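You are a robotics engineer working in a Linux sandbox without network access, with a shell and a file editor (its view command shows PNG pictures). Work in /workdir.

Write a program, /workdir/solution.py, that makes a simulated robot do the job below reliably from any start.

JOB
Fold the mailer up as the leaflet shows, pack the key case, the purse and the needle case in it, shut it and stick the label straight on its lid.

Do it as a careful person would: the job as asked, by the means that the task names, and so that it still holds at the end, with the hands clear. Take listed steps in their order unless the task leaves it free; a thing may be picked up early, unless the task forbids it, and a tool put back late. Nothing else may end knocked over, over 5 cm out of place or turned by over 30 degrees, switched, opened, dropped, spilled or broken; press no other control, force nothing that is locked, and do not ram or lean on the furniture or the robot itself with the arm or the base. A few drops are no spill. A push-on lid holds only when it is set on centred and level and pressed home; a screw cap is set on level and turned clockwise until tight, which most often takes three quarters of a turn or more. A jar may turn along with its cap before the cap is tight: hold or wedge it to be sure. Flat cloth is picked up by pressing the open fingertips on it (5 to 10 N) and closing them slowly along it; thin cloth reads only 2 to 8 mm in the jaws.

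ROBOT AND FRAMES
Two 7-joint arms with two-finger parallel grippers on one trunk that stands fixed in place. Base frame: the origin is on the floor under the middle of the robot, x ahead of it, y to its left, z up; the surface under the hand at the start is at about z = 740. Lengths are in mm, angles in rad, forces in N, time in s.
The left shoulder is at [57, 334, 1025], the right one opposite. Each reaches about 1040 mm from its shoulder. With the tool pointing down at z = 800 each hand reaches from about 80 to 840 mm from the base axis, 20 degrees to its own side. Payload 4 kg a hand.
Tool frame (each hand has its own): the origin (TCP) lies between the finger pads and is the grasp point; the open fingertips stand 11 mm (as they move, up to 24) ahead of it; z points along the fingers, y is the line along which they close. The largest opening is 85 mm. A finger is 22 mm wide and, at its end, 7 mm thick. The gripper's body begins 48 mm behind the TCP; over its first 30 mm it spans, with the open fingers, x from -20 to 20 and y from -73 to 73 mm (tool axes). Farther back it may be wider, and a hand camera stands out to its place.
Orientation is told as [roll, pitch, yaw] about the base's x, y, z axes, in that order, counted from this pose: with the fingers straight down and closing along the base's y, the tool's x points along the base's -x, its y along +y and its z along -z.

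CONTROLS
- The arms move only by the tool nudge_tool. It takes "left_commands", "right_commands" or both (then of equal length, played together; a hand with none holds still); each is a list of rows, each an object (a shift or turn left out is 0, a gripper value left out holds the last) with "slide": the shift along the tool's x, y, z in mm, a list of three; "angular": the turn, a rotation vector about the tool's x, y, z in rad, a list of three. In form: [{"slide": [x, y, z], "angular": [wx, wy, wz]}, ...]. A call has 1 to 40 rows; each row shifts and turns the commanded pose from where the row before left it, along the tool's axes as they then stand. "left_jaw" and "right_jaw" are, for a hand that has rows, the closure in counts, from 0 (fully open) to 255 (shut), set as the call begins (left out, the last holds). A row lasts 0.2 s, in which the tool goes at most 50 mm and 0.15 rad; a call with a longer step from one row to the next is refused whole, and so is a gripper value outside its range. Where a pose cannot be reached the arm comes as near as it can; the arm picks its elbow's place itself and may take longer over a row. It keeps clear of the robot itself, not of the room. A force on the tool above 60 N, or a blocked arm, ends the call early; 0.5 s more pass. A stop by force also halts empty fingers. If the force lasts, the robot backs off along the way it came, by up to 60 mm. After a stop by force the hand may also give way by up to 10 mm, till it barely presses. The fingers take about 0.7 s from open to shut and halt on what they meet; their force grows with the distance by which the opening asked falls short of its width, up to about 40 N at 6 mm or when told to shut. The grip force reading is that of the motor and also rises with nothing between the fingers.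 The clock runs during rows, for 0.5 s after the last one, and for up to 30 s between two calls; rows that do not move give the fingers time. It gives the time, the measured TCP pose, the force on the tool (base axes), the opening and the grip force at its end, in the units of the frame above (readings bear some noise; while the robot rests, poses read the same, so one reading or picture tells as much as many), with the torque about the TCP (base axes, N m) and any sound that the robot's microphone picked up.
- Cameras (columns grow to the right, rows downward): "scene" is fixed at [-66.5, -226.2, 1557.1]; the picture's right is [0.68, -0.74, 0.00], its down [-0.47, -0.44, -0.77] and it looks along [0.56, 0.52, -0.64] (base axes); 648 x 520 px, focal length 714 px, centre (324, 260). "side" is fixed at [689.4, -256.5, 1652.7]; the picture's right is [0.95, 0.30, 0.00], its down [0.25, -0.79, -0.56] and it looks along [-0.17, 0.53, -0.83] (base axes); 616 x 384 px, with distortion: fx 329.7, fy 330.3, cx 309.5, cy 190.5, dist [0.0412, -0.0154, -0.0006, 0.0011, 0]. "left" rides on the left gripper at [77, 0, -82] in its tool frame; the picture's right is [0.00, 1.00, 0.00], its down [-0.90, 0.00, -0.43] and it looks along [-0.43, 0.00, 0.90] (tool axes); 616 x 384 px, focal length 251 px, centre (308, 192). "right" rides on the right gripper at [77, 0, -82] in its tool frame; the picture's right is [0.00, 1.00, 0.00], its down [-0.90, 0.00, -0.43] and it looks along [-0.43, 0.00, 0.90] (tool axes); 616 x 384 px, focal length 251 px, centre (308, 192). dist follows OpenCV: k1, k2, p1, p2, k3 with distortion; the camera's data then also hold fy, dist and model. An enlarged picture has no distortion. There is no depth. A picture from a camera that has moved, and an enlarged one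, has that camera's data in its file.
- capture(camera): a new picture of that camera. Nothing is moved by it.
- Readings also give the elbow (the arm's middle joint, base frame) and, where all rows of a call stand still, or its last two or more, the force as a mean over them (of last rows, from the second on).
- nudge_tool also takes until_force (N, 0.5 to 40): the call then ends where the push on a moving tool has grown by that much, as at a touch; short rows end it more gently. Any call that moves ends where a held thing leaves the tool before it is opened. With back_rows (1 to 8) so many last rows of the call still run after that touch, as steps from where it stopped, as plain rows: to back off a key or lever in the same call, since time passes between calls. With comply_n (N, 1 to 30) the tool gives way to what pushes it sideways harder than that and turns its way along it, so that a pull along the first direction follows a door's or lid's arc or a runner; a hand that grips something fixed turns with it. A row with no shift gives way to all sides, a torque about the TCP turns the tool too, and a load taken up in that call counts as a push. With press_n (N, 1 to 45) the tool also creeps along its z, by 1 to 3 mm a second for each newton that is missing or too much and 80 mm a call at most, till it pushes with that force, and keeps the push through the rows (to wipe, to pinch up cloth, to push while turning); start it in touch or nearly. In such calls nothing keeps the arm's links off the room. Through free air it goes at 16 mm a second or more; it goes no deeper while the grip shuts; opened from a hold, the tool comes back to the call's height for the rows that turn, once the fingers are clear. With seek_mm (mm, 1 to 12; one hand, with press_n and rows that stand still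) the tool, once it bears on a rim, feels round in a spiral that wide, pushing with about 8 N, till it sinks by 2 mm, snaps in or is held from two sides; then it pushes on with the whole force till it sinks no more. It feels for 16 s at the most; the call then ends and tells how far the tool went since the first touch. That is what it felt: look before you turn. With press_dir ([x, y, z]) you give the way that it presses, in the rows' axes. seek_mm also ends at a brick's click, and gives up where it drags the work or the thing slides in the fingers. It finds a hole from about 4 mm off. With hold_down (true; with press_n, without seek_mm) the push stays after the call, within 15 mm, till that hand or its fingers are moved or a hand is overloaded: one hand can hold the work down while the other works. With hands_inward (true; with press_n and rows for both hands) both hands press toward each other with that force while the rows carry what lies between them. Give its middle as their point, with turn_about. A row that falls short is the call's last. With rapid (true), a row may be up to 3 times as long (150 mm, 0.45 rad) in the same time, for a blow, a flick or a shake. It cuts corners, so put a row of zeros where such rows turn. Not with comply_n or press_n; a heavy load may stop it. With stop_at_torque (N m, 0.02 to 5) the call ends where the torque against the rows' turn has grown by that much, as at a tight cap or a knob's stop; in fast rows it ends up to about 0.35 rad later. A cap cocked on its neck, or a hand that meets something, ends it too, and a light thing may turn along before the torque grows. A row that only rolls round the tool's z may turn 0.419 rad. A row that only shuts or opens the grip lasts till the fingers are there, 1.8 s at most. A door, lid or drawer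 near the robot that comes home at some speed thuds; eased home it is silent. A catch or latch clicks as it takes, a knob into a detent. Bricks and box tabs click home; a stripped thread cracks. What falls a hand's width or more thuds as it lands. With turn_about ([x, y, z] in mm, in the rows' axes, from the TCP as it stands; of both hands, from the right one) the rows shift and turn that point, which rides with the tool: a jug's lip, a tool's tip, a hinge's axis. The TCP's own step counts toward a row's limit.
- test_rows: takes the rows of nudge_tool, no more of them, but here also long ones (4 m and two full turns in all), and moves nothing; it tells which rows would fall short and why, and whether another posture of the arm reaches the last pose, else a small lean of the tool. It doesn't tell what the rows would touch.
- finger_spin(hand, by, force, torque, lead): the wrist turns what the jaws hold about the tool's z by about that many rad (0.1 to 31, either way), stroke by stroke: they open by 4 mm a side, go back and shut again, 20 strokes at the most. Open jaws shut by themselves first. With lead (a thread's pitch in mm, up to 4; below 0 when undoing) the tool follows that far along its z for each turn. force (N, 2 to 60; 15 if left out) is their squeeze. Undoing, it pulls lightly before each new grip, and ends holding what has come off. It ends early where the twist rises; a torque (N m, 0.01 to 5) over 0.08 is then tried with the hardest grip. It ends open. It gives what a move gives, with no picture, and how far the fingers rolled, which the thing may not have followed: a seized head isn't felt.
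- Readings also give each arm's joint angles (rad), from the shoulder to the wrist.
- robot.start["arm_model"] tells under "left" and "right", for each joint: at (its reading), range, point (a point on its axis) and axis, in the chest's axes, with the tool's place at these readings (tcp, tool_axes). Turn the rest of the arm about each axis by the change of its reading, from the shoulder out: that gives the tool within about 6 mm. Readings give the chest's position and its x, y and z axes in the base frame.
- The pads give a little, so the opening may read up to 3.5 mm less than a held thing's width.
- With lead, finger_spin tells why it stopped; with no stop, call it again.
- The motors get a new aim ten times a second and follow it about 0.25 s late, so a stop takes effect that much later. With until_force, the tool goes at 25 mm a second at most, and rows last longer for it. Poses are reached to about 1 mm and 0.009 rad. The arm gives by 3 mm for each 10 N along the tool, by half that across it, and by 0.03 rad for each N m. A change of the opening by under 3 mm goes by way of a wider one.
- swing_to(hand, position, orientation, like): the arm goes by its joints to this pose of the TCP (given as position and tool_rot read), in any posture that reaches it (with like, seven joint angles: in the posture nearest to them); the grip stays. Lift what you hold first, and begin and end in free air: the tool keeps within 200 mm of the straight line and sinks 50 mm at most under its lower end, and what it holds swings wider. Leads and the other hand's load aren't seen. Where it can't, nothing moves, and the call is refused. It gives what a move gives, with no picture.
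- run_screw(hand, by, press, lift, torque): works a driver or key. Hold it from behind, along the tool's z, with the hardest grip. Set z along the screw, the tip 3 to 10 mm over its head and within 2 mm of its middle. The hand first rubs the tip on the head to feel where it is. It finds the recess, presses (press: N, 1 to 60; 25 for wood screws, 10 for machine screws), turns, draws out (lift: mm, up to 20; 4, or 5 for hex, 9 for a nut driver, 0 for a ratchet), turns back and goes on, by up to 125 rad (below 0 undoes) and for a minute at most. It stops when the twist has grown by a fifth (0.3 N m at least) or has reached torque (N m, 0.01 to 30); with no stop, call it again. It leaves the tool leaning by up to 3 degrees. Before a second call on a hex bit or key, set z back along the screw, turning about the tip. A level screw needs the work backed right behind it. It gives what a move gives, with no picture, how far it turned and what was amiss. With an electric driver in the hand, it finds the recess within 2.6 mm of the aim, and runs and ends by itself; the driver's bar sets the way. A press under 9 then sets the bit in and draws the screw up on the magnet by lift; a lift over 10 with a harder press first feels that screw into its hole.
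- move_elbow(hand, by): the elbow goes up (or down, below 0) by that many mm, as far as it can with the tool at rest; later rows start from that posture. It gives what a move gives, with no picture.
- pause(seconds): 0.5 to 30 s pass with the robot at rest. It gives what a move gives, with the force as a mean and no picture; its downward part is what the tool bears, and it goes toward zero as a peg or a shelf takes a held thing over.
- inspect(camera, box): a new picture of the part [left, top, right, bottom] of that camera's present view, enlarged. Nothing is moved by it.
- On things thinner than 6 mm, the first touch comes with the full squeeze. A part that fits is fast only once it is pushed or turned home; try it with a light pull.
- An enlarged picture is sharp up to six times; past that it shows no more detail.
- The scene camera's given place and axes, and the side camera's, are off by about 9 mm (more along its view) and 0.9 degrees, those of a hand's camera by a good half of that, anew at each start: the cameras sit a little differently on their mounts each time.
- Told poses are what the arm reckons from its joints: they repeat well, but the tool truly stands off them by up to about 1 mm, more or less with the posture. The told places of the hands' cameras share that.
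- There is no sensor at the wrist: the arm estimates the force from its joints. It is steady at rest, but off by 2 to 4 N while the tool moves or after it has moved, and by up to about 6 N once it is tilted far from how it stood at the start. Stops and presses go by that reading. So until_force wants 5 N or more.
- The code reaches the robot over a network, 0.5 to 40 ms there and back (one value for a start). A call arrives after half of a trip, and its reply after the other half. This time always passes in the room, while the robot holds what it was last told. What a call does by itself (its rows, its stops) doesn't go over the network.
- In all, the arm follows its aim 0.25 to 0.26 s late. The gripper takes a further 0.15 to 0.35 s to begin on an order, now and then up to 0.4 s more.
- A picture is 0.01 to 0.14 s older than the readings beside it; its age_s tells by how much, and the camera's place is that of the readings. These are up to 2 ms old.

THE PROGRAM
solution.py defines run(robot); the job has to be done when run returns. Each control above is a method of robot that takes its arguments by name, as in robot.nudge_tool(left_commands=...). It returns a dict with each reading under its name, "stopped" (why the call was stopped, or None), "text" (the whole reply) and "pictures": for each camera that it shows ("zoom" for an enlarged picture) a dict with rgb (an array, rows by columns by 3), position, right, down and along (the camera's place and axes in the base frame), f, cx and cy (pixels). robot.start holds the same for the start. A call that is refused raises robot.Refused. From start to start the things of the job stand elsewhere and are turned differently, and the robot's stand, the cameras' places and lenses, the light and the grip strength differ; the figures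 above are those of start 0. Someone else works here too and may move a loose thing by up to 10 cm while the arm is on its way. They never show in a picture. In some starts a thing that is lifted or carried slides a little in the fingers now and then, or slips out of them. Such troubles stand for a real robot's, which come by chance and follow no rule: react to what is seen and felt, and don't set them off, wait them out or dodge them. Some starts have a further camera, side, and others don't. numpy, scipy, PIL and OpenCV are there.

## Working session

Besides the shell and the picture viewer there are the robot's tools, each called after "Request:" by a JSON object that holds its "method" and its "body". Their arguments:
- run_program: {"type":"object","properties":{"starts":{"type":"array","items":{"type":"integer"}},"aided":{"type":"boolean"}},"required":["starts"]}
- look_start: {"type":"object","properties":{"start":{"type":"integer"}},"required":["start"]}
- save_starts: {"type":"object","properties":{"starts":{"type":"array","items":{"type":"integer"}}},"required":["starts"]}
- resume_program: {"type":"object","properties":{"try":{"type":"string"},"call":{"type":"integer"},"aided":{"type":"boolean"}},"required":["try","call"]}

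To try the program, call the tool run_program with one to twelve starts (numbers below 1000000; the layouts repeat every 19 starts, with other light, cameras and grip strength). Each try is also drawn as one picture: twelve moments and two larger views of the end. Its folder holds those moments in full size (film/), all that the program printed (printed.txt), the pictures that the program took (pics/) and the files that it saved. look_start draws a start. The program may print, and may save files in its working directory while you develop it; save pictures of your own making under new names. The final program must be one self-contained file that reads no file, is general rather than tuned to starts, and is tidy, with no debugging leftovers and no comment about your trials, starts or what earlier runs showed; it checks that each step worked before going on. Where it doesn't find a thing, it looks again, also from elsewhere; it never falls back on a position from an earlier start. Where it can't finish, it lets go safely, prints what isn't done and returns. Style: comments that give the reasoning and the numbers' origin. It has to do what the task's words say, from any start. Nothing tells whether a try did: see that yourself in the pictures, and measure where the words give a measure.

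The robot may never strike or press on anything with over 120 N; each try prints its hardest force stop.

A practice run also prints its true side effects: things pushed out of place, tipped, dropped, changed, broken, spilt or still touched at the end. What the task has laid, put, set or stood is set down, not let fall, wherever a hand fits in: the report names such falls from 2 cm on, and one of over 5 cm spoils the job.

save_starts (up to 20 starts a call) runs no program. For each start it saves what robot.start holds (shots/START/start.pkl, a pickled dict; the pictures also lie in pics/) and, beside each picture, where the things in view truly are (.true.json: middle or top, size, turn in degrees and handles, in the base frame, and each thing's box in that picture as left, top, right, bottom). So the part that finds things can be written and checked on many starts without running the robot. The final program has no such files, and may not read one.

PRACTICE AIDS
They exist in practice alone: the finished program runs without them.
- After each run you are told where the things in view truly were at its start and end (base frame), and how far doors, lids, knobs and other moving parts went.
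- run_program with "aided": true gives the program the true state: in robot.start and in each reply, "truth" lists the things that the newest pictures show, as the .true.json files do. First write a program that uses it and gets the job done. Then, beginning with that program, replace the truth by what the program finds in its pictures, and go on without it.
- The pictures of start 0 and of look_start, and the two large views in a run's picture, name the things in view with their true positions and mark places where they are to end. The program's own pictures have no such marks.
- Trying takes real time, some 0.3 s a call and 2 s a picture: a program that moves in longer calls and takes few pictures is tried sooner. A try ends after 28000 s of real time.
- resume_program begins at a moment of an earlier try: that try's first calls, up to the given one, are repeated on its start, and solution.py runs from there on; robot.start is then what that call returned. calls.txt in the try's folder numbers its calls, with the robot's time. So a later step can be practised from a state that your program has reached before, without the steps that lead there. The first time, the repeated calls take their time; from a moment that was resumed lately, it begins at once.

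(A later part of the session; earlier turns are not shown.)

```bash
cd /workdir && wc -l src/*.py && cat src/f_job.py | sed -n 1,520p
```

```text
   406 src/a_motion.py
   156 src/b_model.py
   409 src/c_vision.py
   126 src/d_poses.py
   164 src/e_plan.py
   918 src/f_job.py
  2179 total


# ------------------------------------------------------------------------------------------------ the job

# Pairs of poses 350 to 370 mm over the table. The cameras are pitched by 25 degrees, so the first pair looks
# ahead and the second straight down; the spare ones look from the sides, behind what hid a thing.
SURVEY = [{'left': (400, 600, 1110, 0, 0, 180), 'right': (400, 30, 1110, 0, 0, 180)},
          {'left': (560, 520, 1110, -25, 0, 0), 'right': (560, -20, 1110, -25, 0, 0)}]
SURVEY_SPARE = [{'left': (540, 560, 1090, 0, 0, 90), 'right': (480, -60, 1090, 0, 0, 90)},
                {'left': (450, 660, 1090, 0, 0, 0), 'right': (480, -100, 1090, 0, 0, -80)}]
# In the mailer's frame: on the bottom between the raised walls, leaning and facing away from the other hand.
HOLD_IN = {'left': (-42, -5, 3, -15, 0, 180), 'right': (42, -5, 3, 15, 0, 0)}
CAMERA_FRONT = {'left': 258.0, 'right': 270.0}   # spins with the camera to the front, as far as the last joints go
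LID_VIEW = (-150, -30, 240, -20, 0, 180)         # the left camera sees lid, flap and left wing from the side
IN_FINGERS = 1.2                                 # shut jaws read 0.3 mm on nothing and 2.7 on the board
FAST = 240                                       # mm a second; a row of 0.2 s may be 50 mm long


class Job:
    """The steps of the job. `go`, `both` and `hold` take poses in the mailer's frame, `arms` in the robot's."""

    def __init__(self, robot):
        self.arms = Arms(robot)
        self.cameras = {hand: Camera() for hand in HANDS}
        self.mailer = self.label = self.room = self.packing = self.shutting = None
        self.items = {}
        self.holder = None    # the hand that pins the mailer down, its opening and its force
        self.carried = None   # the item in the left hand

    # -------------------------------------------------------------------------------- moving and looking

    def go(self, hand, path, opening=None, **options):
        self.both({hand: path}, jaws=None if opening is None else {hand: opening}, **options)

    def both(self, paths, **options):
        arms, holding = self.arms, self.holder and self.holder[0]
        was = holding and arms.pose(holding)
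        stopped = arms.move({hand: list(map(self.mailer.out, path)) for hand, path in paths.items()}, **options)
        ahead = arms.ahead
        if stopped and f'({holding} hand)' in stopped:
            # An overload ends the holding hand's push: it takes hold again and the other one goes on.
            self.pin(*self.holder)
            stopped = arms.move(ahead, **options)
        elif stopped and 'short by' in stopped:
            # An elbow may be in the way.
            for hand in HANDS:
                if hand != holding:
                    arms.set_elbow(hand)
            stopped = arms.move(ahead, **options)
        if stopped:
            raise Failed(f'a move was stopped ({stopped})')
        if holding:   # if the holding hand gives way, the mailer goes with it
            self.mailer.centre[:2] += (arms.pose(holding) - was)[:2]

    def where(self, hand):
        return self.mailer.into(self.arms.pose(hand))

    def view(self, hand):
        self.arms.set_elbow(hand)
        self.arms.wait(0.5)   # a picture is older than its camera's told place, so the arm has to be at rest
        picture = self.arms.note(self.arms.robot.capture(camera=hand))['pictures'][hand]
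        return View(picture, self.cameras[hand], self.arms.width(hand))

    def views(self, hand):
        return [self.view(one) for one in (HANDS if hand == 'both' else [hand])]

    def look(self, hand, place=2.0, **creases):
        """Finds the mailer anew. If the pictures don't bear the fit out, a hand looks again from higher up."""
        mover = 'left' if hand == 'both' else hand
        here = self.where(mover)
        for attempt in attempts('the mailer was lost from sight'):
            if attempt:
                self.go(mover, [raised(here, 50 * attempt)])
            views, fit = self.views(hand), self.mailer.changed()
            fit_shifted(fit, views, {'place': place, **creases})
            if quality(fit, views) > -0.15:
                break
        if attempt:
            self.go(mover, [here])
        self.mailer.become(fit)

    def measure(self, hand, name, low, high, place=0.5, **creases):
        """How far a crease is folded, from low to high."""
        return fit_crease(self.mailer, self.views(hand), name, low, high, {'place': place, **creases})

    def pin(self, hand, opening, newtons):
        self.arms.aim[hand] = self.arms.pose(hand)
        self.arms.press(hand, newtons, hold_down=True, jaws={hand: opening})
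        self.holder = hand, opening, newtons

    def hold(self, hand, pose, opening=0, newtons=32, over=130):
        """Pins the mailer down. With a friction of 0.4 on the table, 32 N match the 13 N that prise a panel up."""
        self.go(hand, [raised(vec(*pose), over), raised(vec(*pose), 5)], opening)
        self.pin(hand, opening, newtons)

    def let_go(self, way_out=None):
        """The holding hand leans away from the other one, so it leaves along its own axis."""
        hand, self.holder = self.holder[0], None
        self.arms.aim[hand] = self.arms.pose(hand)
        clear = raised(self.where(hand), 25)   # the arm's give under the push takes up most of this
        self.go(hand, [clear], speed=60, wait=1)
        self.go(hand, way_out or [at_least(backed(clear, 50), 135)])

    def park(self, hand, spin=None):
        """Takes a hand out to its own side, where it is free to turn."""
        here = self.mailer.into(self.arms.aim[hand])
        aside = vec(SIDE[hand] * 240, -10, 170, SIDE[hand] * 10, 0)
        self.go(hand, [at_least(here, 130), np.r_[aside, here[5]]], speed=FAST)
        self.arms.unflip(hand)
        self.go(hand, [np.r_[aside, here[5] if spin is None else spin]], speed=FAST)
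        self.arms.set_elbow(hand)

    # -------------------------------------------------------------------------------- finding things, making room

    def survey(self):
        """Finds everything from above, and from the blank's outline how the cameras sit on the hands."""
        for attempt in attempts('not everything was found on the table'):
            if attempt != 1:   # the second attempt adds the spare views, the third begins afresh
                views = []
            for poses in SURVEY_SPARE if attempt == 1 else SURVEY:
                self.arms.go({hand: [pose] for hand, pose in poses.items()}, speed=FAST, jaws=dict(left=0, right=0))
                views += self.views('both')
            self.mailer = find_blank(views)
            if self.mailer is None:
                continue
            fit_mailer(self.mailer, views, {'place': 20}, list(self.cameras.values()))
            self.items = {name: find_item(name, views) for name in ITEMS}
            self.label = find_label(views)
            if self.label and all(self.items.values()):
                break
        self.room = Room(*obstacles(views, self.mailer, self.items, self.label), self.label)

    def make_room(self):
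        """Drags the blank to where both arms reach all of it, and first moves items that lie in the way."""
        m, room = self.mailer, self.room
        goal, self.packing = room.folding_place(self.items), room.packing_place()
        self.shutting = room.shutting_place(self.packing.yaw)
        for attempt in attempts('the blank could not be brought to a clear place', 12):
            self.find_blank_again()
            # Near enough is 5 mm and 2.5 degrees, widening to what the plan's margin of 15 mm bears.
            arrived = apart(m.centre, goal.centre) < 5 + attempt / 2 and abs(wrap(m.yaw - goal.yaw)) < 2.5 + attempt / 6
            path = [] if arrived else [m] + room.drag_path(m, goal, self.items)
            swept = swept_field(*((place, FLAT) for place in path), (goal, LOW), (self.packing, LEFT_WALL))
            in_way = [name for name, item in self.items.items() if gap(swept, item, filling(item_outline(name))) < 10]
            if in_way:
                self.move_item(in_way[0], swept)
            elif arrived:
                break
            else:
                self.drag(path)
        self.calibrate()

    def find_blank_again(self):
        """Looks straight down on the blank, or else back at it from farther out; the right hand keeps aside."""
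        m = self.mailer
        for lean, beyond in ((-25, 90), (0, 150)):
            self.arms.go({'left': [(min(m.centre[0] + beyond, 620), m.centre[1], TABLE + 270, lean, 0, 0)],
                          'right': [(450, -60, TABLE + 270, 0, 0, 0)]}, speed=FAST, jaws={'left': 0})
            found = find_blank(self.views('left'))
            if found:
                return m.become(found)
        raise Failed('the blank was lost from sight')

    def drag(self, path):
        """Steers the blank along the path, which begins at its place, as far as one pair of corners serves."""
        m, arms = self.mailer, self.arms
        costs = np.array([self.room.cage_costs(place) for place in path])
        costs = np.maximum(costs[:-1], costs[1:])
        served = np.cumprod(costs <= costs.min(1, keepdims=True) + 1, axis=0).sum(0)
        cage, path = CAGES[served.argmax()], path[:served.max() + 1]
        before, last = path[-2:]
        spin = -90 * round((m.yaw + last.yaw) / 180)   # the cameras point about forward
        # Play and the arms' give swallow the last 3 mm; at the fingers a degree is 3 mm too.
        shift, angle = last.centre - before.centre, last.yaw - before.yaw
        more = 3 / max(3, np.linalg.norm(shift) + 3 * abs(angle))
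        beyond = Place(*(last.centre + more * shift)[:2], last.yaw + more * angle)

        def at(places, play, z):
            return {hand: [place.out(in_corner(cage[hand], spin, play, z)) for place in places] for hand in HANDS}
        arms.go(at([m], 10, 100), speed=FAST, jaws=dict(left=0, right=0))
        arms.go(at([m], 10, 12))
        # The tips rest on the table with about 3 N; held clear of it they would ride up on the 3 mm board.
        arms.go(at([m], 10, -1.5), speed=30, loaded=True)
        arms.go(at(path + [beyond], 1.2, -1.5), speed=70, loaded=True)
        arms.go(at([last], 8, 2), speed=40, loaded=True)
        arms.go(at([last], 8, 100))
        m.centre, m.yaw = last.centre.copy(), last.yaw

    def calibrate(self):
        """Close views from two sides tell a camera's shift from its tilt, which views from high above can't."""
        views = []
        for spin in (0, 180):
            self.both({hand: [(SIDE[hand] * 125, 0, 95, 0, 0, spin)] for hand in HANDS},
                      jaws=dict(left=OPEN, right=OPEN))
            views += self.views('both')
        fit_mailer(self.mailer, views, {'place': 5}, list(self.cameras.values()))

    # -------------------------------------------------------------------------------- the items

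    def search(self, name):
        """Looks for an item from high above: first where it was last, then over the rest of the left arm's reach."""
        x, y, _ = self.items[name].centre
        for x, y in ((np.clip(x, 450, 640), np.clip(y, 300, 640)), (480, 620), (640, 560), (520, 330)):
            self.arms.go({'left': [at_least(self.arms.aim['left'], TABLE + 130), (x, y, TABLE + 300, -25, 0, 0)]},
                         jaws={'left': OPEN})
            found = find_item(name, self.views('left'), GRID[GRID[:, 0, 1] > 0])
            if found:
                self.items[name] = found
                return
        raise Failed(f'the {name} was not found')

    def pull_clear(self, name):
        """The open hand needs 80 mm from the box and its wing. An item that lies nearer is dragged off by its top.

        Gives whether that was needed.
        """
        m, arms = self.mailer, self.arms
        place = m.local(self.items[name].centre)[:2]
        if not m.angles['left outer'] or apart(place, np.clip(place, (-130, -65), (100, 65))) > 80:
            return False
        hold = (-15, 0, 180) if place[0] < -100 else (0, 15 * np.sign(place[1]), 90)   # leaning away from the box
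        top = np.r_[place, ITEMS[name][2], hold]
        self.go('left', [(-230, -10, 150, *hold), raised(top, 110)], 0)
        arms.move({'left': [m.out(raised(top, -2))]}, speed=25, until_force=8)
        arms.press('left', 10, path=[arms.aim['left'], m.out((-250, *self.where('left')[1:]))], speed=50, wait=0)
        self.go('left', [raised(self.where('left'), 110)])
        self.search(name)
        return True

    def pick(self, name, leans):
        """Takes an item with the left hand at the first of the leans that is in reach; gives that lean, or None."""
        arms, width = self.arms, ITEMS[name][1]
        for _ in attempts(f'the {name} could not be picked up', 7):
            was = self.items[name]
            if self.pull_clear(name):
                continue
            rise = 60 if apart(arms.aim['left'], was.centre) < 120 else 110   # a longer way passes over the feeder
            lean, grip = next(((lean, grip) for lean in leans for grip in grips(was, lean)
                               if arms.reaches('left', [raised(grip, rise), grip])), (None, None))
            if lean is None:
                return None
            # The last look is from just above it, since someone may have moved it while the arm was on its way.
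            arms.go({'left': [raised(grip, rise), raised(grip, 60)]}, jaws={'left': OPEN})
            item = find_item(name, self.views('left'), grid_round(was.centre, 130, FINE))
            if item is None:
                self.search(name)
                continue
            self.items[name] = item
            if apart(item.centre, was.centre) > 15 or abs(wrap(item.yaw - was.yaw, 180)) > 15:
                continue
            grip = astride(item.centre, grip[5] + wrap(item.yaw - grip[5], 180), lean)
            arms.go({'left': [raised(grip, 25)]}, jaws={'left': width + 20}, wait=1)
            landed_on_it = arms.move({'left': [grip]}, speed=25, until_force=10)
            if not landed_on_it:
                arms.go({'left': [grip]}, jaws={'left': width - 8}, wait=4)   # 6 mm short gives the full squeeze
                self.carried = name
                arms.go({'left': [raised(grip, 30)]}, speed=80)
                if self.still_holding():
                    return lean
            arms.go({'left': [raised(arms.aim['left'], 40)]}, speed=80, jaws={'left': width + 20})

    def still_holding(self):
        # The pads give by up to 3.5 mm; with nothing between them the jaws go on to 8 mm under the width.
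        if self.carried and abs(self.arms.width('left') - ITEMS[self.carried][1]) > 5:
            self.carried = None
        return self.carried is not None

    def set_down(self, pose):
        """Lowers the item until it bears on something, at most to `pose`, and opens no wider than fits in the box."""
        arms, width = self.arms, ITEMS[self.carried][1]
        arms.move({'left': [pose]}, speed=20, until_force=6)
        arms.go({'left': [arms.pose('left')]}, jaws={'left': width + 14}, wait=3)
        self.carried = None

    def move_item(self, name, swept):
        """Lays an item down clear of the sweeps, turned as it will lie in the box."""
        arms, spot = self.arms, self.room.spot_for(name, self.items, swept)
        for _ in attempts(f'the {name} could not be moved out of the way'):
            lean = self.pick(name, (LEAN, 0, -LEAN))
            if lean is None:
                raise Failed(f'the {name} is out of reach')
            there = astride(spot.centre, 90, lean)
            # The hand turns while upright: leaning, it would circle round the forearm's line and flip the wrist.
            upright = [raised(astride(pose, pose[5], 0), 50) for pose in (arms.aim['left'], there)]
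            arms.go({'left': upright + [raised(there, 40)]}, speed=150)
            if self.still_holding():
                break
            self.search(name)
        arms.go({'left': [raised(there, 10)]}, speed=80)
        self.set_down(raised(there, -4))
        arms.go({'left': [raised(there, 60), raised(astride(there, 90, 0), 130)]})
        arms.unflip('left')
        self.items[name] = spot

    def pack(self, name, level):
        """Lays an item in the middle of the box, on what is there so high; the open hand fits in nowhere else."""
        hold = leaning(0, LEAN)
        for _ in attempts(f'the {name} could not be packed', 5):
            if self.pick(name, (LEAN,)) is None:
                self.move_item(name, swept_field((self.mailer, LEFT_WALL)))
                continue
            # It stays low till it is beside the box, so that it doesn't fall far if it slips.
            self.go('left', [raised(self.where('left'), 20), (-230, -20, 60, *hold), (-170, -10, 120, *hold)])
            if self.still_holding():
                self.lower_into_box(name, level, hold)
            self.go('left', [(0, -10, 130, *hold)], OPEN, wait=2)
            views = self.views('left')
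            self.go('left', [(-190, -10, 140, *hold)])
            if self.lies_in_box(name, level, views):
                return
            self.search(name)

    def lower_into_box(self, name, level, hold):
        m, over = self.mailer, vec(0, -6, 120, *hold)
        self.go('left', [over], speed=150)
        # It is the item, not the hand, that has to come down in the middle, should it have slid or the box moved.
        views = self.views('left')
        held = find_item(name, views, grid_round(m.centre, 90, FINE), over[2] - 2)
        slid = np.clip(m.local(held.centre)[1] - over[1], -15, 15) if held else 0
        fit_shifted(m, views, {'place': 2, 'back': 2})
        if self.still_holding():
            # The leaning hand keeps to the back as it sinks, to clear the 70 mm high front wall.
            at_rim = (0, 2 - slid, 72, *hold)
            self.go('left', [over, at_rim, (0, 6 - slid, level + 22, *hold)], speed=120)
            self.set_down(m.out((0, 6 - slid, 2, *hold)))
            self.go('left', [at_rim, over], speed=150)

    def lies_in_box(self, name, level, views):
        """Whether a third of the item shows, with its middle inside the walls."""
        m = self.mailer
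        fit_shifted(m, views, {'place': 2, 'back': 2})
        grid = grid_round(m.centre, 90, FINE)
        colour = item_map(name, views, grid, level)
        if colour.sum() * FINE ** 2 < 0.3 * np.prod(ITEMS[name][:2]):
            return False
        middle = np.average(grid.reshape(-1, 2), axis=0, weights=colour.ravel())
        return (np.abs(m.local(vec(*middle, 0))[:2]) < (75, 50)).all()

    def pack_all(self):
        """The three make a stack of 51 mm, which the 66 mm deep box takes."""
        self.park('left')
        self.go('left', [(-60, -20, 190, *leaning(0, 20))], OPEN)
        self.look('left', back=3, lid=2)
        self.go('left', [(-190, -10, 140, *leaning(0, LEAN))])
        level = CARD + 2
        for name, (_, _, height) in ITEMS.items():
            self.pack(name, level)
            level += height

    # -------------------------------------------------------------------------------- the walls

    def prise(self, hand, name, edge, inward, radius, hold, height=38):
        """Lifts a flat panel by friction: the pads' side presses on its cut edge and rises round its crease.

        No finger gets under 3 mm board on a table. At a friction of 0.6, 13 N against the edge lift with 8,
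        and a crease resists with 2. Lifted by 38 mm, the panel stays up far enough for a fingertip.
        """
        m, arms = self.mailer, self.arms
        edge, inward = vec(*edge, 0), vec(*inward, 0)

        def at(z, bite):
            arc = radius - np.sqrt(radius ** 2 - z ** 2)
            return touching(edge + (arc + bite) * inward + vec(0, 0, z - 1), inward, hold, pads_only=True)
        for attempt in attempts(f'the {name} panel would not lift', 4):
            self.go(hand, [raised(at(0, -7), 15), raised(at(0, -7), 4), at(0, -7)], speed=60, wait=2, loaded=True)
            idle = arms.force(hand)
            bite = 7.0 + attempt   # the arm gives about 1 mm to the newton sideways
            self.go(hand, [at(0, bite)], speed=30, wait=2, loaded=True)
            for rise in (np.arange(1, 13), np.arange(14, height + 1, 2)):   # slowly at first, or the edge slips
                push = (idle - arms.force(hand)) @ m.way(inward)
                bite += np.clip((13 - push) * 0.6, -1, 4)
                self.go(hand, [at(z, bite) for z in rise], speed=30, loaded=True)
            self.go(hand, [at(height, -5), raised(at(0, -12), height + 15)], speed=60)
            if self.measure(hand, name, 0, 40, place=1.5) > 6:
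                return

    def front_wall(self):
        """The left hand prises the wall up beside its thumb notch and pushes it over; the right pins the bottom."""
        hold, u, ears = (0, 0, 90), -25, ('left front ear', 'right front ear')

        def push(fold):
            """Till the wall is upright the fingers follow its edge, which would jam sliding up them; then its face."""
            if fold > 90:
                return touching(*on_panel({'front': fold}, 'front', u, -END_CREASE - 57), hold)
            edge, _ = on_panel({'front': fold}, 'front', u, FRONT_EDGE + 0.2)
            return touching(vec(u, edge[1] + 3, max(2, edge[2] - 20 + fold / 12)), (0, 1, 0), hold)
        self.go('left', [(u - 60, -120, 200, *hold)], 0)
        self.hold('right', (0, 28, 7, 40, 0, 90))
        self.go('left', [(u, -130, 130, *hold)])
        self.look('left', place=4)
        for attempt in attempts('the front wall would not stay up'):
            if self.mailer.angles['front'] < 45:
                self.prise('left', 'front', (u, FRONT_EDGE), (0, 1), 69, hold)
            top = 146 + 4 * attempt   # leaves 0.65 * (146 - 12) = 87
            self.go('left', [shifted(push(10), 0, -14, 0)])
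            self.go('left', [push(fold) for fold in (*range(10, top - 3, 6), top)], speed=50, loaded=True)
            self.arms.wait(8)
            self.go('left', [push(fold) for fold in (120, 100, 85, 70, 60)], speed=100)
            self.go('left', [raised(self.where('left'), 100)])
            self.mailer.angles.update(dict.fromkeys(ears, -13))   # so far over, the ears meet the strips and bend back
            if self.measure('left', 'front', 0, 110, **dict.fromkeys(ears, 6)) > 78:
                break
            self.go('left', [(u, -150, 100, *hold)])
        self.let_go()

    def catch_flap(self):
        """While the right hand pins the lid, the left one prises the flap up, hooks it upright and pinches it."""
        arms, length, hold = self.arms, 62, (0, -5, 90)   # leaning, to reach so far

        def prise():
            self.prise('left', 'flap', (0, FLAP_EDGE), (0, -1), length, hold)

        def hooked(fold, lead):
            """The rear finger of the open hand behind the flap, 14 mm below its edge and so far ahead of it."""
            v = FLAP_CREASE + length * cosd(fold) + CARD / 2 * sind(fold) - lead - OPEN / 2
            return vec(0, v, max(6, length * sind(fold) - 14) - 11, 0, 0, 180)
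        self.go('right', [(130, 60, 135, 25, -28, 90)])
        self.go('left', [(-40, -60, 130, 0, 0, 90), (-30, 200, 110, 0, 0, 90), (0, 290, 100, *hold)], 0)
        self.hold('right', (0, LID_CREASE + 24.8, 7, 25, -28, 90), over=30)
        self.look('left', place=4)
        self.go('left', [(0, 325, 30, *hold)])
        prise()
        for _ in attempts('the flap was not caught'):
            self.go('left', [(0, 290, 70, 0, 0, 90), (0, 275, 70, 0, 0, 180)], OPEN)
            arms.set_elbow('left')
            self.go('left', [raised(hooked(12, -8), 30), hooked(12, -8), hooked(12, 4)], speed=50, loaded=True)
            self.go('left', [hooked(fold, 4) for fold in range(12, 66, 5)], speed=25, loaded=True)
            self.go('left', [(0, 250, 38, 0, 0, 180)], 0, speed=45, wait=4, loaded=True)
            if arms.width('left') > IN_FINGERS:
                break
            self.go('left', [(0, 275, 90, 0, 0, 180), (0, 290, 90, *hold)])
            if self.measure('left', 'flap', 0, 70, place=2) < 10:
                self.go('left', [(0, 325, 30, *hold)], 0)
                prise()
        self.let_go()

    def raise_lid(self):
        """Pulls the back wall up by the flap, with the lid taut: a push on the lid would bend its crease instead."""
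        def pull(fold):
            taut = 189   # from the back wall's crease to the flap's, and 1 mm of pull; the pinch is 38 above that
            return vec(0, END_CREASE + taut * cosd(fold), 38 + taut * sind(fold), 0, -max(0, fold - 90) / 2, 180)
        self.catch_flap()
        self.park('right', 270)
        self.hold('right', (50, -20, 7, 45, -12, 270))
        # At 116 degrees the lid is about to meet the holding hand; that leaves the wall at about 55.
        self.go('left', [pull(fold) for fold in (*range(0, 101, 10), 108, 116)], speed=80, loaded=True)
        self.arms.wait(6)
        self.go('left', [pull(fold) for fold in (108, 100, 90, 80, 72)], speed=120, loaded=True)
        self.go('left', [pull(72)], OPEN, wait=3)
        self.go('left', [raised(pull(72), 40), (30, 255, 245, 0, -12, 90)])
        self.let_go()
        self.mailer.angles.update(lid=2, flap=10)
        if self.measure('left', 'back', 0, 90, place=2, lid=3, flap=5) < 40:
            raise Failed('the back wall did not come up')

    def back_wall(self):
        """The left hand dives behind the raised lid and pushes the wall over, just below the lid's crease."""
        u = 30

        def push(fold):
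            hold = (0, np.interp(fold, (80, 135), (28, 6)), 90)   # leaning back, so that the hand clears the lid
            return touching(*on_panel({'back': fold}, 'back', u, END_CREASE + 55), hold)
        self.raise_lid()
        # The lid will come down over the whole bottom, so the open right hand pins the right strip.
        self.park('right', 180)
        self.hold('right', (205, 10, -8, 25, 0, 180), OPEN)
        for attempt in attempts('the back wall would not stay up'):
            top = 153 + 3 * attempt   # more than the front wall, since the lid's weight pulls it back
            self.go('left', [(u, 275, 230, 0, -8, 90), (u, 275, 160, 0, -3, 90), (u, 275, 40, 0, 0, 90),
                             (u, 230, 35, 0, 12, 90), (u, 200, 35, 0, 20, 90)], 0)
            self.go('left', [(u, 170, 40, 0, 26, 90), (u, 140, 45, 0, 30, 90), push(75)], speed=80)
            self.go('left', [push(fold) for fold in (*range(85, 126, 10), 133, 140, 147, top)], speed=50, loaded=True)
            self.arms.wait(8)
            self.go('left', [push(fold) for fold in (130, 115, 100, 85, 75)] + [(u, 160, 60, 0, 5, 90)], speed=100)
            self.go('left', [(u, 180, 230, 0, 0, 90)])
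            if self.measure('left', 'back', 40, 110, place=2, lid=3, flap=5) > 75:
                break
        self.let_go()
        self.go('left', [(-220, 180, 240, 0, 0, 90)])

    def ear(self, side, end):
        """Pushes an ear in, near its tip and only 17 mm up, so that its wall isn't tipped over with it."""
        m, s, e, name = self.mailer, SIDE[side], END[end], f'{side} {end} ear'

        def push(fold):
            # The hand leans far out to its side; at the back it also leans forward, away from the lid's wing.
            part = np.clip((fold - 30) / 70, 0, 1)
            lean = (s * (48 - 15 * part), -10 - 10 * part) if end == 'back' else (s * 48, 0)
            contact = on_panel({end: m.angles[end], name: fold}, name, s * (EAR_CREASE + 44), e * (END_CREASE + 17))
            return tips_above(touching(*contact, (*lean, CAMERA_FRONT[side])), 9)   # clear of the strip
        for attempt in attempts(f'the {name} would not stay in'):
            top = 150 + 3 * attempt   # leaves 0.65 * (150 - 12) = 90
            behind = shifted(push(-13), 0, e * 20, 0)
            away = shifted(behind, s * 45, 0, 45)
            self.go(side, [raised(away, 100), away, behind], 0)
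            self.go(side, [push(fold) for fold in (*range(-13, top, 12), top)], speed=60, loaded=True)
            self.arms.wait(7)
            self.go(side, [*map(push, (125, 105, 85, 65)), shifted(push(65), s * 70, 0, 50)], speed=100)
            if end == 'front':   # from there the camera would see an ear that still stands out only edge on
                self.go(side, [shifted(push(65), s * 70, -60, 65)])
            # An ear that is in is seen face on: enough to tell in from out, but not the degrees.
            if self.measure(side, name, -14, 120, place=1, **{end: 4}) > 45:
                break
        m.angles[name] = 87.0

    def true_wall(self, end):
        """Sets a wall upright, within the 8 degrees that friction holds; else its ears would bar the side walls."""
        e = END[end]
        hold = (52, 22 if end == 'back' else -6, CAMERA_FRONT['right'])

        def push(fold):
            return touching(*on_panel({end: fold}, end, 76, e * (END_CREASE + 48)), hold)
        away = shifted(push(62), 70, 0, 30)
        self.go('right', [away, push(62)])
        self.go('right', [push(80), push(89)], speed=40, loaded=True, wait=1)
        self.go('right', [push(62), away], speed=150)
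        self.mailer.angles[end] = 87.0

    def ears(self):
        """Each hand folds the ears of its side while the other one pins the bottom. The left one stays there."""
```

```bash
cd /workdir && sed -n 520,920p src/f_job.py
```

```text
        """Each hand folds the ears of its side while the other one pins the bottom. The left one stays there."""
        for side in HANDS:
            other = OTHER[side]
            if self.holder:
                self.let_go()
            self.park(side, CAMERA_FRONT[side])
            self.park(other, HOLD_IN[other][5])
            self.hold(other, HOLD_IN[other])
            for end in ('back', 'front'):
                self.ear(side, end)
        for end in END:
            self.true_wall(end)

    def side_wall(self, side):
        """Prises a strip's end up, hooks under it to crease the outer wall, and rolls the inner wall into its slots."""
        m, s = self.mailer, SIDE[side]
        outer, top, inner = (f'{side} {name}' for name in ('outer', 'top', 'inner'))
        self.park(side, 90)
        self.go(side, [(s * 230, 0, 100, 0, 0, 90)], 0)
        self.look(side, place=3)
        for _ in attempts(f'the {side} wall would not come up'):
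            self.go(side, [(s * 255, 0, 60, 0, 0, 90)], 0)
            self.prise(side, inner, (s * STRIP_EDGE, 0), (-s, 0), 72, (0, 0, 90), height=50)
            # The strip is 144 mm long. The hook slips 10 mm under it and draws in toward the top as it rises.
            before, = hook_path(s, (150, 1.8))
            self.go(side, [raised(before, 30), before], HOOK, speed=100)
            self.go(side, hook_path(s, (134, 2.2), (130, 10), (128, 20), (126, 35)), speed=50, loaded=True)
            self.go(side, hook_path(s, (112, 45), (100, 58), (100, 70), (100, 80), (100, 89)),
                    speed=60, loaded=True, wait=10)
            self.go(side, hook_path(s, (100, 75), (100, 60), (105, 40), (165, 33), (200, 20)), speed=120)
            m.angles[inner] = 25.0
            if self.measure(side, outer, 0, 80, **{inner: 10}) > 20:   # high enough for a finger to pass under
                break
        self.arms.clicks = 0
        self.roll(side)
        self.lock(side)
        m.angles.update({outer: 90.0, top: 93.0, inner: 87.0, f'{side} front ear': 90.0, f'{side} back ear': 90.0})

    def roll(self, side):
        """Raises the strip again with the inner finger and curls the inner wall over the ears, between the fingers."""
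        s, wide = SIDE[side], 55

        def under(radius, angle, lean=50):
            return finger_at(round_side_crease(s, radius, angle), wide, leaning(s * lean, 0), (-s, 0, 0))
        self.go(side, [under(155, min(self.mailer.angles[f'{side} outer'] - 6, 27), 45), under(110, 33)], wide)
        self.go(side, [under(105, angle) for angle in (45, 60, 75, 88)], speed=70, loaded=True)
        self.go(side, [roll_pose(s, curl, wide) for curl in (*range(45, 116, 10), 123, 130)],
                speed=40, spin_rate=25, loaded=True)
        for curl, opening in ((141, 42), (153, 30), (168, 18), (180, 12)):   # the jaws do the rest
            self.go(side, [roll_pose(s, curl, opening)], opening, speed=12, spin_rate=10, loaded=True, wait=1)

    def lock(self, side):
        """The palm presses the fold down while the fingers, lightly shut on the wall, steer its tabs into their slots.

        Upright, the fingertips would reach the bottom before the palm reached the wall, so the hand leans by 30.
        """
        arms, seat = self.arms, vec(SIDE[side] * 94, 5, 20, *leaning(0, 30))
        for _ in attempts(f'the {side} wall did not lock', 4):
            self.go(side, [seat], 12, speed=30, spin_rate=15, loaded=True)
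            arms.press(side, 6)
            self.go(side, [self.where(side)], 6.5, wait=4, loaded=True)   # about 12 N on the 9.8 mm wall
            arms.press(side, 45, wait=8)
            arms.press(side, 45, wait=4, jaws={side: 19})
            if arms.clicks >= 2:   # one for each tab
                break
            self.go(side, [raised(self.where(side), 30)], 14, speed=40)
        self.go(side, [raised(self.where(side), 14)], 24, speed=40)
        self.go(side, [raised(seat, 100)], speed=120)

    def slide(self):
        """The right hand takes the half-made box by its locked wall to where the left one has room to lean out."""
        m, grip = self.mailer, vec(95, 5, 45, *leaning(0, 30))
        self.go('right', [raised(grip, 75), grip], 24, speed=120)
        self.go('right', [grip], 6.5, wait=3)
        m.centre, m.yaw = self.packing.centre.copy(), self.packing.yaw
        self.go('right', [grip], speed=80)
        self.go('right', [grip], 24, wait=3)
        self.go('right', [raised(grip, 75)], speed=120)

    def side_walls(self):
        self.side_wall('right')
        self.let_go()
        self.park('left', 90)
        self.slide()
        self.park('right', HOLD_IN['right'][5])
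        self.go('left', [(-200, 0, 170, -10, 0, 90)], 0)
        self.look('left', place=6)
        self.hold('right', HOLD_IN['right'])
        self.side_wall('left')
        self.let_go()
        self.park('right')

    # -------------------------------------------------------------------------------- shutting

    def pinch_wings(self):
        """Each hand comes in from its side and takes its wing."""
        m = self.mailer
        for _ in attempts('a wing was not caught'):
            grip = {hand: [wing_pose(hand, m.angles['back'], m.tilt(), m.angles[f'{hand} wing'])] for hand in HANDS}
            beside = {hand: [shifted(grip[hand][0], SIDE[hand] * 60, 0, 10)] for hand in HANDS}
            for hand in HANDS:
                self.park(hand, grip[hand][0][5])
            self.both({hand: beside[hand] + grip[hand] for hand in HANDS}, jaws=dict(left=60, right=60))
            self.both(grip, jaws=dict(left=0, right=0), wait=4)
            if min(map(self.arms.width, HANDS)) > IN_FINGERS:
                return
            self.both(grip, jaws=dict(left=OPEN, right=OPEN), wait=3)
            self.both(beside)
            self.park('right')
            self.park('left', LID_VIEW[5])
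            self.go('left', [LID_VIEW], OPEN)
            self.look('left', place=4, back=3, lid=6, **{'left wing': 15, 'right wing': 15})

    def wings(self):
        """Both hands turn the wings in and lower the lid by them till the side walls keep them there.

        That takes a tilt of 21 degrees; held at 50, the lid comes back to about 35. Meanwhile the box is slid out.
        """
        m, arms = self.mailer, self.arms
        self.pinch_wings()
        back, slide = m.angles['back'], m.local(self.shutting.centre)
        self.both({hand: [wing_pose(hand, back, m.tilt(), fold) for fold in range(12, 97, 12)] for hand in HANDS},
                  loaded=True)
        self.both({hand: [shifted(wing_pose(hand, back, part * 50, 96), *part * slide)
                          for part in np.linspace(0.1, 1, 10)] for hand in HANDS}, loaded=True, speed=60, spin_rate=20)
        m.centre += m.way(slide)
        arms.wait(6)
        at = {hand: m.into(arms.aim[hand]) for hand in HANDS}
        self.both({hand: [at[hand]] for hand in HANDS}, jaws=dict(left=24, right=24), wait=3)
        # The lid's spring lifts the wings' corners 22 mm along the fingers, so these draw back before they go aside.
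        clear = {hand: backed(at[hand], 30) for hand in HANDS}
        self.both({hand: [clear[hand]] for hand in HANDS}, speed=100)
        self.both({hand: [shifted(clear[hand], s * 110, 0, 0), shifted(clear[hand], s * 170, 0, 110)]
                   for hand, s in SIDE.items()}, speed=150)
        self.park('left', LID_VIEW[5])
        self.park('right', 90)
        m.angles.update({'back': 87.0, 'lid': 34.0, 'flap': 9.5, 'left wing': 87.0, 'right wing': 87.0})

    def catch_wings(self):
        """Wings that have sprung out are pushed in from both sides, and the lid is drawn down by them."""
        m = self.mailer
        back, first = m.angles['back'], m.tilt()

        def push(side, tilt, fold, out=0):
            s, name = SIDE[side], side + ' wing'
            contact = on_panel(lid_angles(back, tilt, **{name: fold}), name, s * (WING_CREASE + 28), LID_CREASE + 85)
            return shifted(touching(*contact, (s * 35, -10, 90 - s * 90)), s * out, 0, out / 2)
        for hand in HANDS:
            self.park(hand, push(hand, 0, 0)[5])
        self.both({hand: [push(hand, first, 35, 70), push(hand, first, 35)] for hand in HANDS},
                  jaws=dict(left=0, right=0))
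        # Folded past square, the wings pass inside the walls and give the fingers a hold on the lid.
        legs = [(first, fold) for fold in (55, 70, 85, 100, 108)] + [(tilt, 108) for tilt in np.linspace(first, 54, 5)]
        self.both({hand: [push(hand, *leg) for leg in legs] for hand in HANDS}, speed=30, loaded=True)
        self.arms.wait(6)
        self.both({hand: [push(hand, 54, 108, 90)] for hand in HANDS}, speed=80)
        for hand in HANDS:
            self.park(hand)
        m.angles.update({'lid': 36.0, 'left wing': 87.0, 'right wing': 87.0})

    def crease_flap(self):
        """A push on the straight flap would only shut the lid, so a finger on the right wall stops the wing.

        That finger comes from the front, under the flap's sweep, and pins the box with its tip's lower edge.
        """
        m = self.mailer
        stop = vec(92.5, -33, 82, 0, -68, 90)   # the wing meets it with the lid tilted by 38 degrees
        before, aside = raised(backed(stop, 60), 15), (170, -120, 150, 5, -40, 90)
        self.park('right', 90)
        self.go('right', [aside, before], 0)
        self.look('both', place=4, lid=3, flap=4)
        self.go('right', [raised(stop, 5)], speed=60)
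        self.pin('right', 0, 29)
        # A wing may also catch on its wall before it meets the stop, so the push counts on only 4 degrees more.
        back, first, stopped = m.angles['back'], min(m.angles['flap'], 30), min(38, m.tilt() + 4)

        def push(fold, tilt=stopped, more=0):
            """Near the stop, so as not to turn the box. As the flap passes level, the tip's other edge takes over."""
            reach = np.interp(tilt + fold, (60, 85, 95, 125), (46, 51, 33, 42)) + more
            return touching(*on_panel(lid_angles(back, tilt, flap=fold), 'flap', 30, FLAP_CREASE + reach), (-15, 0, 90))
        over = push(first, stopped - 11)
        self.go('left', [(-160, -10, 270, -15, 0, 90), raised(over, 45), raised(over, 5)], 0)
        self.go('left', [push(first, stopped - 4), *map(push, np.linspace(first, 108, 11))], speed=50, loaded=True)
        self.arms.wait(8)
        # It leaves toward the flap's edge: a finger that got past it would push the lid up and free the wings.
        way_back = [push(fold, more=more) for fold, more in ((95, 2), (80, 8), (65, 18), (45, 12))]
        self.go('left', way_back, speed=70)
        self.go('left', [raised(way_back[-1], 70), (-160, -10, 250, -15, 0, 90), LID_VIEW], OPEN)
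        self.let_go([before, aside])
        self.park('right', 0)
        m.angles['flap'] = 62.0   # 0.65 * (108 - 12)

    def tuck(self):
        """One finger keeps the flap curled to go in behind the front wall, while the other presses the lid down."""
        m = self.mailer
        self.park('right', 0)
        self.go('right', [(135, 0, 125, 25, 0, 0)], 70)
        self.look('both', place=4, lid=3, flap=4)
        # Both fingertips bear on the wall's outer edge, 3 mm clear of the wing; leaning more, they would slide off.
        self.hold('right', (102.5, 0, 65, 14, 0, 0), 70, newtons=20, over=40)
        self.look('left', back=1, lid=3)
        if self.where('right')[2] < 56:   # they have slid off all the same
            return self.let_go()
        back = m.angles['back']
        # (tilt, fold): the flap is curled to 115 degrees before its edge comes down to the front wall's rim.
        legs = [(22, 60), (32, 60), (42, 62), (47, 70), (49, 80), (49, 90), (49, 100), (49, 108), (49, 115),
                (55, 115), (60, 114), (65, 112), (70, 108)]
        self.go('left', [(TUCK_U, -20, 240, 0, 0, 180), raised(tuck_pose(back, *legs[0]), 40)], SPAN)
        self.go('left', [tuck_pose(back, *leg) for leg in legs], speed=35, loaded=True)
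        self.go('left', [lid_pose(back, *leg) for leg in ((75, 70, 6), (82, 78, 3), (88, 80, 0))],
                speed=25, loaded=True)
        self.arms.press('left', 10, wait=20)
        self.go('left', [raised(self.where('left'), 70), LID_VIEW], OPEN)
        self.let_go()
        self.park('right')
        m.angles.update(lid=90.0, front=86.0, back=90.0, flap=88.0)

    def look_at_lid(self):
        self.go('left', [LID_VIEW], OPEN)
        fit_lid(self.mailer, self.views('both'))

    def shut(self):
        """Each round looks at the lid and does the first thing that is still missing."""
        m = self.mailer
        for _ in attempts('the lid would not stay shut', 7):
            self.look_at_lid()
            if m.angles['lid'] > 83:   # a lid whose flap is not home springs up to 79 or less
                return
            if m.angles['left wing'] < 70 or m.tilt() < 21:
                self.catch_wings()
            elif m.angles['flap'] < 46:   # any straighter, a push on its face shuts the lid instead of curling it
                self.crease_flap()
            else:
                self.tuck()

    # -------------------------------------------------------------------------------- the label

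    def find_label_again(self):
        """The left hand looks down on the feeder from beside it, where it can stay while the right one comes near."""
        for attempt in attempts('the label was not found', 4):
            x, y, _ = was = self.label.centre.copy()
            self.arms.go({'left': [(min(x, 730) - 10, y + 120, TABLE + 210 + 40 * attempt, -12, 12, 90)]},
                         jaws={'left': OPEN})
            views = self.views('left')
            found = find_label(views, grid_round(was, 220, 2.0))
            self.label = found or self.label
            if fit_label(self.label, views) > 0.6 and apart(self.label.centre, was) < 30:
                return

    def at_label(self, askew, roll, v=0, z=0):
        return self.label.out(shifted(label_pose(roll, askew), 0, v, z))

    def near_label(self, askew):
        return raised(backed(self.at_label(askew, PITCH), 70), 60)

    def approach_label(self):
        """Brings the right hand before the label, where both cameras see it; gives the hand's angle to its side."""
        arms = self.arms
        for _ in attempts('the label did not stay where it was seen'):
            arms.go({'right': [(440, -110, TABLE + 240, 0, 0, spin) for spin in (arms.aim['right'][5], 90)]})
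            self.find_label_again()
            askew = self.room.label_heading(self.label, self.mailer)
            # With the elbow out the wrist stays bent sideways, so it can't flip as the hand tilts up and down.
            arms.elbow_out['right'] = 50 + (self.label.yaw + askew + 90) / 2
            for up in (30, 0):
                arms.set_elbow('right')
                arms.go({'right': [raised(self.near_label(askew), up)]}, jaws={'right': 28})
            was, views = self.label.centre.copy(), self.views('both')
            if fit_label(self.label, views[:1], loose=3) > 0.5 and apart(self.label.centre, was) < 8:
                fit_label(self.label, views, loose=3)
                return askew

    def peel(self):
        """Takes the label off its feeder with the right hand; gives the angle between the hand and its side."""
        arms = self.arms

        def move(*legs, **options):
            arms.go({'right': [self.at_label(askew, *leg) for leg in legs]}, **options)
        for _ in attempts('the label would not come off'):
            askew = self.approach_label()
            before = backed(self.at_label(askew, PITCH), 35)
            arms.go({'left': [shifted(arms.aim['left'], 0, 70, 90)], 'right': [before]})
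            move([PITCH], speed=40, wait=2)
            idle = arms.force('right')
            move([PITCH], jaws={'right': 0}, wait=5, loaded=True)
            # Bent up by 60 degrees and pulled along itself, the corner peels at 5 to 10 N.
            move(*([roll] for roll in np.linspace(PITCH, 60, 5)), speed=20, spin_rate=25, loaded=True)
            move((60, -5, 9), speed=8, loaded=True)
            move((59, -10, 22), speed=30, loaded=True, wait=1)
            if (idle - arms.force('right'))[2] > 10:   # the feeder, which weighs 20 N, still hangs on it
                move([60], [PITCH], speed=20, spin_rate=25, loaded=True)
                move([PITCH], jaws={'right': 28}, wait=3)
                arms.go({'right': [before, self.near_label(askew)]}, speed=80)
                continue
            move((55, -30, 70), speed=60)
            on_feeder = Place(*self.label.centre[:2], self.label.yaw, self.label.centre[2])
            if fit_label(on_feeder, self.views('left'), loose=1) < 0.5:
                return askew

    def held_label(self, expected):
        """Where the label hangs in the right hand; it may have turned about the pinch."""
        pinch = vec(-32, -36, 0)
        for attempt in attempts('the label is not in the hand'):
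            self.go('left', [(15 - 30 * attempt, 50, 185 + 25 * attempt, 0, 0, 90)])
            views, fits = self.views('left'), []
            for angle in (0, -10, 10, -20, 20):
                x, y, z = expected.point(pinch - turn_z(angle) @ pinch)
                place = Place(x, y, expected.yaw + angle, z)
                fits.append((fit_label(place, views, slack=3, droop=24), place))
            share, place = max(fits, key=lambda fit: fit[0])
            if share > 0.5:
                return place

    def stick(self, askew):
        """Lays the label on the lid from its far edge on; the left hand tacks it there before the right lets go."""
        m, arms = self.mailer, self.arms
        self.go('left', [(-120, 60, 230, 0, 0, 90)], OPEN)
        self.look('left')
        # The leaflet has the label a little right of the middle, clear of the print. The lid is 70 mm high.
        spot = aim = Place(*m.point((20, 0, 0))[:2], m.yaw, TABLE + 72)

        def lay(roll, slope, up=0):
            """The 61 mm behind the bend slope down so far, with the far edge kept in its place."""
            return aim.out(shifted(label_pose(roll, askew), 0, 61 * (1 - cosd(slope)), 61 * sind(slope) + up))

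        def tap(u, v, up):
            return spot.out((u, v, up, 0, 0, 90))
        arms.elbow_out['right'] = 50
        arms.go({'right': [lay(15, 28, 70), lay(0, 28, 15)]}, speed=150, spin_rate=20)   # fast turns swing the elbow in
        # Glue forgives nothing, so the aim is put right by how the label really hangs, just above the lid.
        x, y, z = spot.point((0, 5, 32))   # its middle, if it droops by 24 degrees from where it was pinched
        expected = Place(x, y, spot.yaw, z)
        held = self.held_label(expected)
        aim = Place(*expected.point(held.local(spot.centre))[:2], 2 * spot.yaw - held.yaw, spot.centre[2])
        arms.go({'right': [lay(0, 28, 15)]}, speed=50)
        # The pinched corner stays bent up, which keeps the lower finger off the lid.
        arms.go({'right': [lay(*leg) for leg in ((0, 28), (0, 22), (8, 16), (16, 10), (24, 5), (30, 0))]},
                speed=15, spin_rate=15, loaded=True, wait=1)
        arms.go({'left': [tap(0, 28, 90), tap(0, 28, 4)]}, jaws={'left': 0})
        arms.press('left', 8, hold_down=True)
        loose = lay(36, 0, 2)
        arms.go({'right': [loose]}, jaws={'right': 6}, wait=3, loaded=True)
        arms.go({'right': [backed(loose, 25)]}, speed=25)
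        arms.go({'right': [shifted(backed(loose, 120), 0, -150, 60)]})
        arms.go({'left': [tap(0, 28, 20)]})
        # Each ninth of it is pressed down, from the middle out and the bent front last.
        for u, v in ((0, 0), (-31, 31), (31, 31), (31, 0), (-31, 0), (0, -31), (-31, -31), (31, -31)):
            arms.go({'left': [tap(u, v, 12), tap(u, v, 1)]}, speed=100)
            arms.press('left', 10, wait=5)
            arms.go({'left': [tap(u, v, 12)]}, speed=100)
        self.check_label(spot)

    def check_label(self, spot):
        """The box has to show as shut, and the label square to it and wholly on the 174 by 120 mm lid."""
        m = self.mailer
        for attempt in attempts('the label does not lie straight on the lid'):
            self.go('left', [(-10 - 30 * attempt, -50, 200 + 30 * attempt, 0, -15, 90)], OPEN)
            views, label = self.views('left'), Place(*spot.centre[:2], spot.yaw, TABLE + 71)
            fit_shifted(m, views, {'place': 2})
            seen = fit_label(label, views, slack=1) > 0.6 and quality(m, views) > 0
            if seen and abs(wrap(label.yaw - m.yaw)) < 5 and (np.abs(m.local(label.centre)[:2]) < (41, 14)).all():
                return

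    def label_lid(self):
        self.stick(self.peel())
        self.go('left', [(-150, -50, 260, 0, 0, 90)])

    # -------------------------------------------------------------------------------- the whole

    def steps(self):
        return [('find the things', self.survey), ('make room', self.make_room),
                ('fold the front wall', self.front_wall), ('fold the back wall', self.back_wall),
                ('fold the ears', self.ears), ('fold and lock the side walls', self.side_walls),
                ('pack the three things', self.pack_all), ('turn the wings in', self.wings),
                ('shut the lid', self.shut), ('stick the label on', self.label_lid)]

    def withdraw(self):
        """Sets down what is carried, opens both hands and lifts them clear."""
        arms = self.arms
        if self.carried:
            self.set_down(raised(arms.aim['left'], TABLE - arms.aim['left'][2]))
        for hand in HANDS:
            here = arms.aim[hand] = arms.pose(hand)
            arms.move({hand: [here]}, jaws={hand: min(arms.width(hand) + 20, OPEN)}, wait=3)
            arms.move({hand: [backed(here, 40), at_least(backed(here, 40), TABLE + 200)]}, speed=80)


def run(robot):
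    job = Job(robot)
    steps = job.steps()
    for number, (_, step) in enumerate(steps):
        try:
            step()
        except Exception as reason:   # whatever it was, the hands have to be left safe
            print(f'Stopped: {reason}. Not done: ' + '; '.join(name for name, _ in steps[number:]) + '.')
            with contextlib.suppress(Failed, robot.Refused):
                job.withdraw()
            return
    print('The mailer is folded, packed, shut and labelled.')
```

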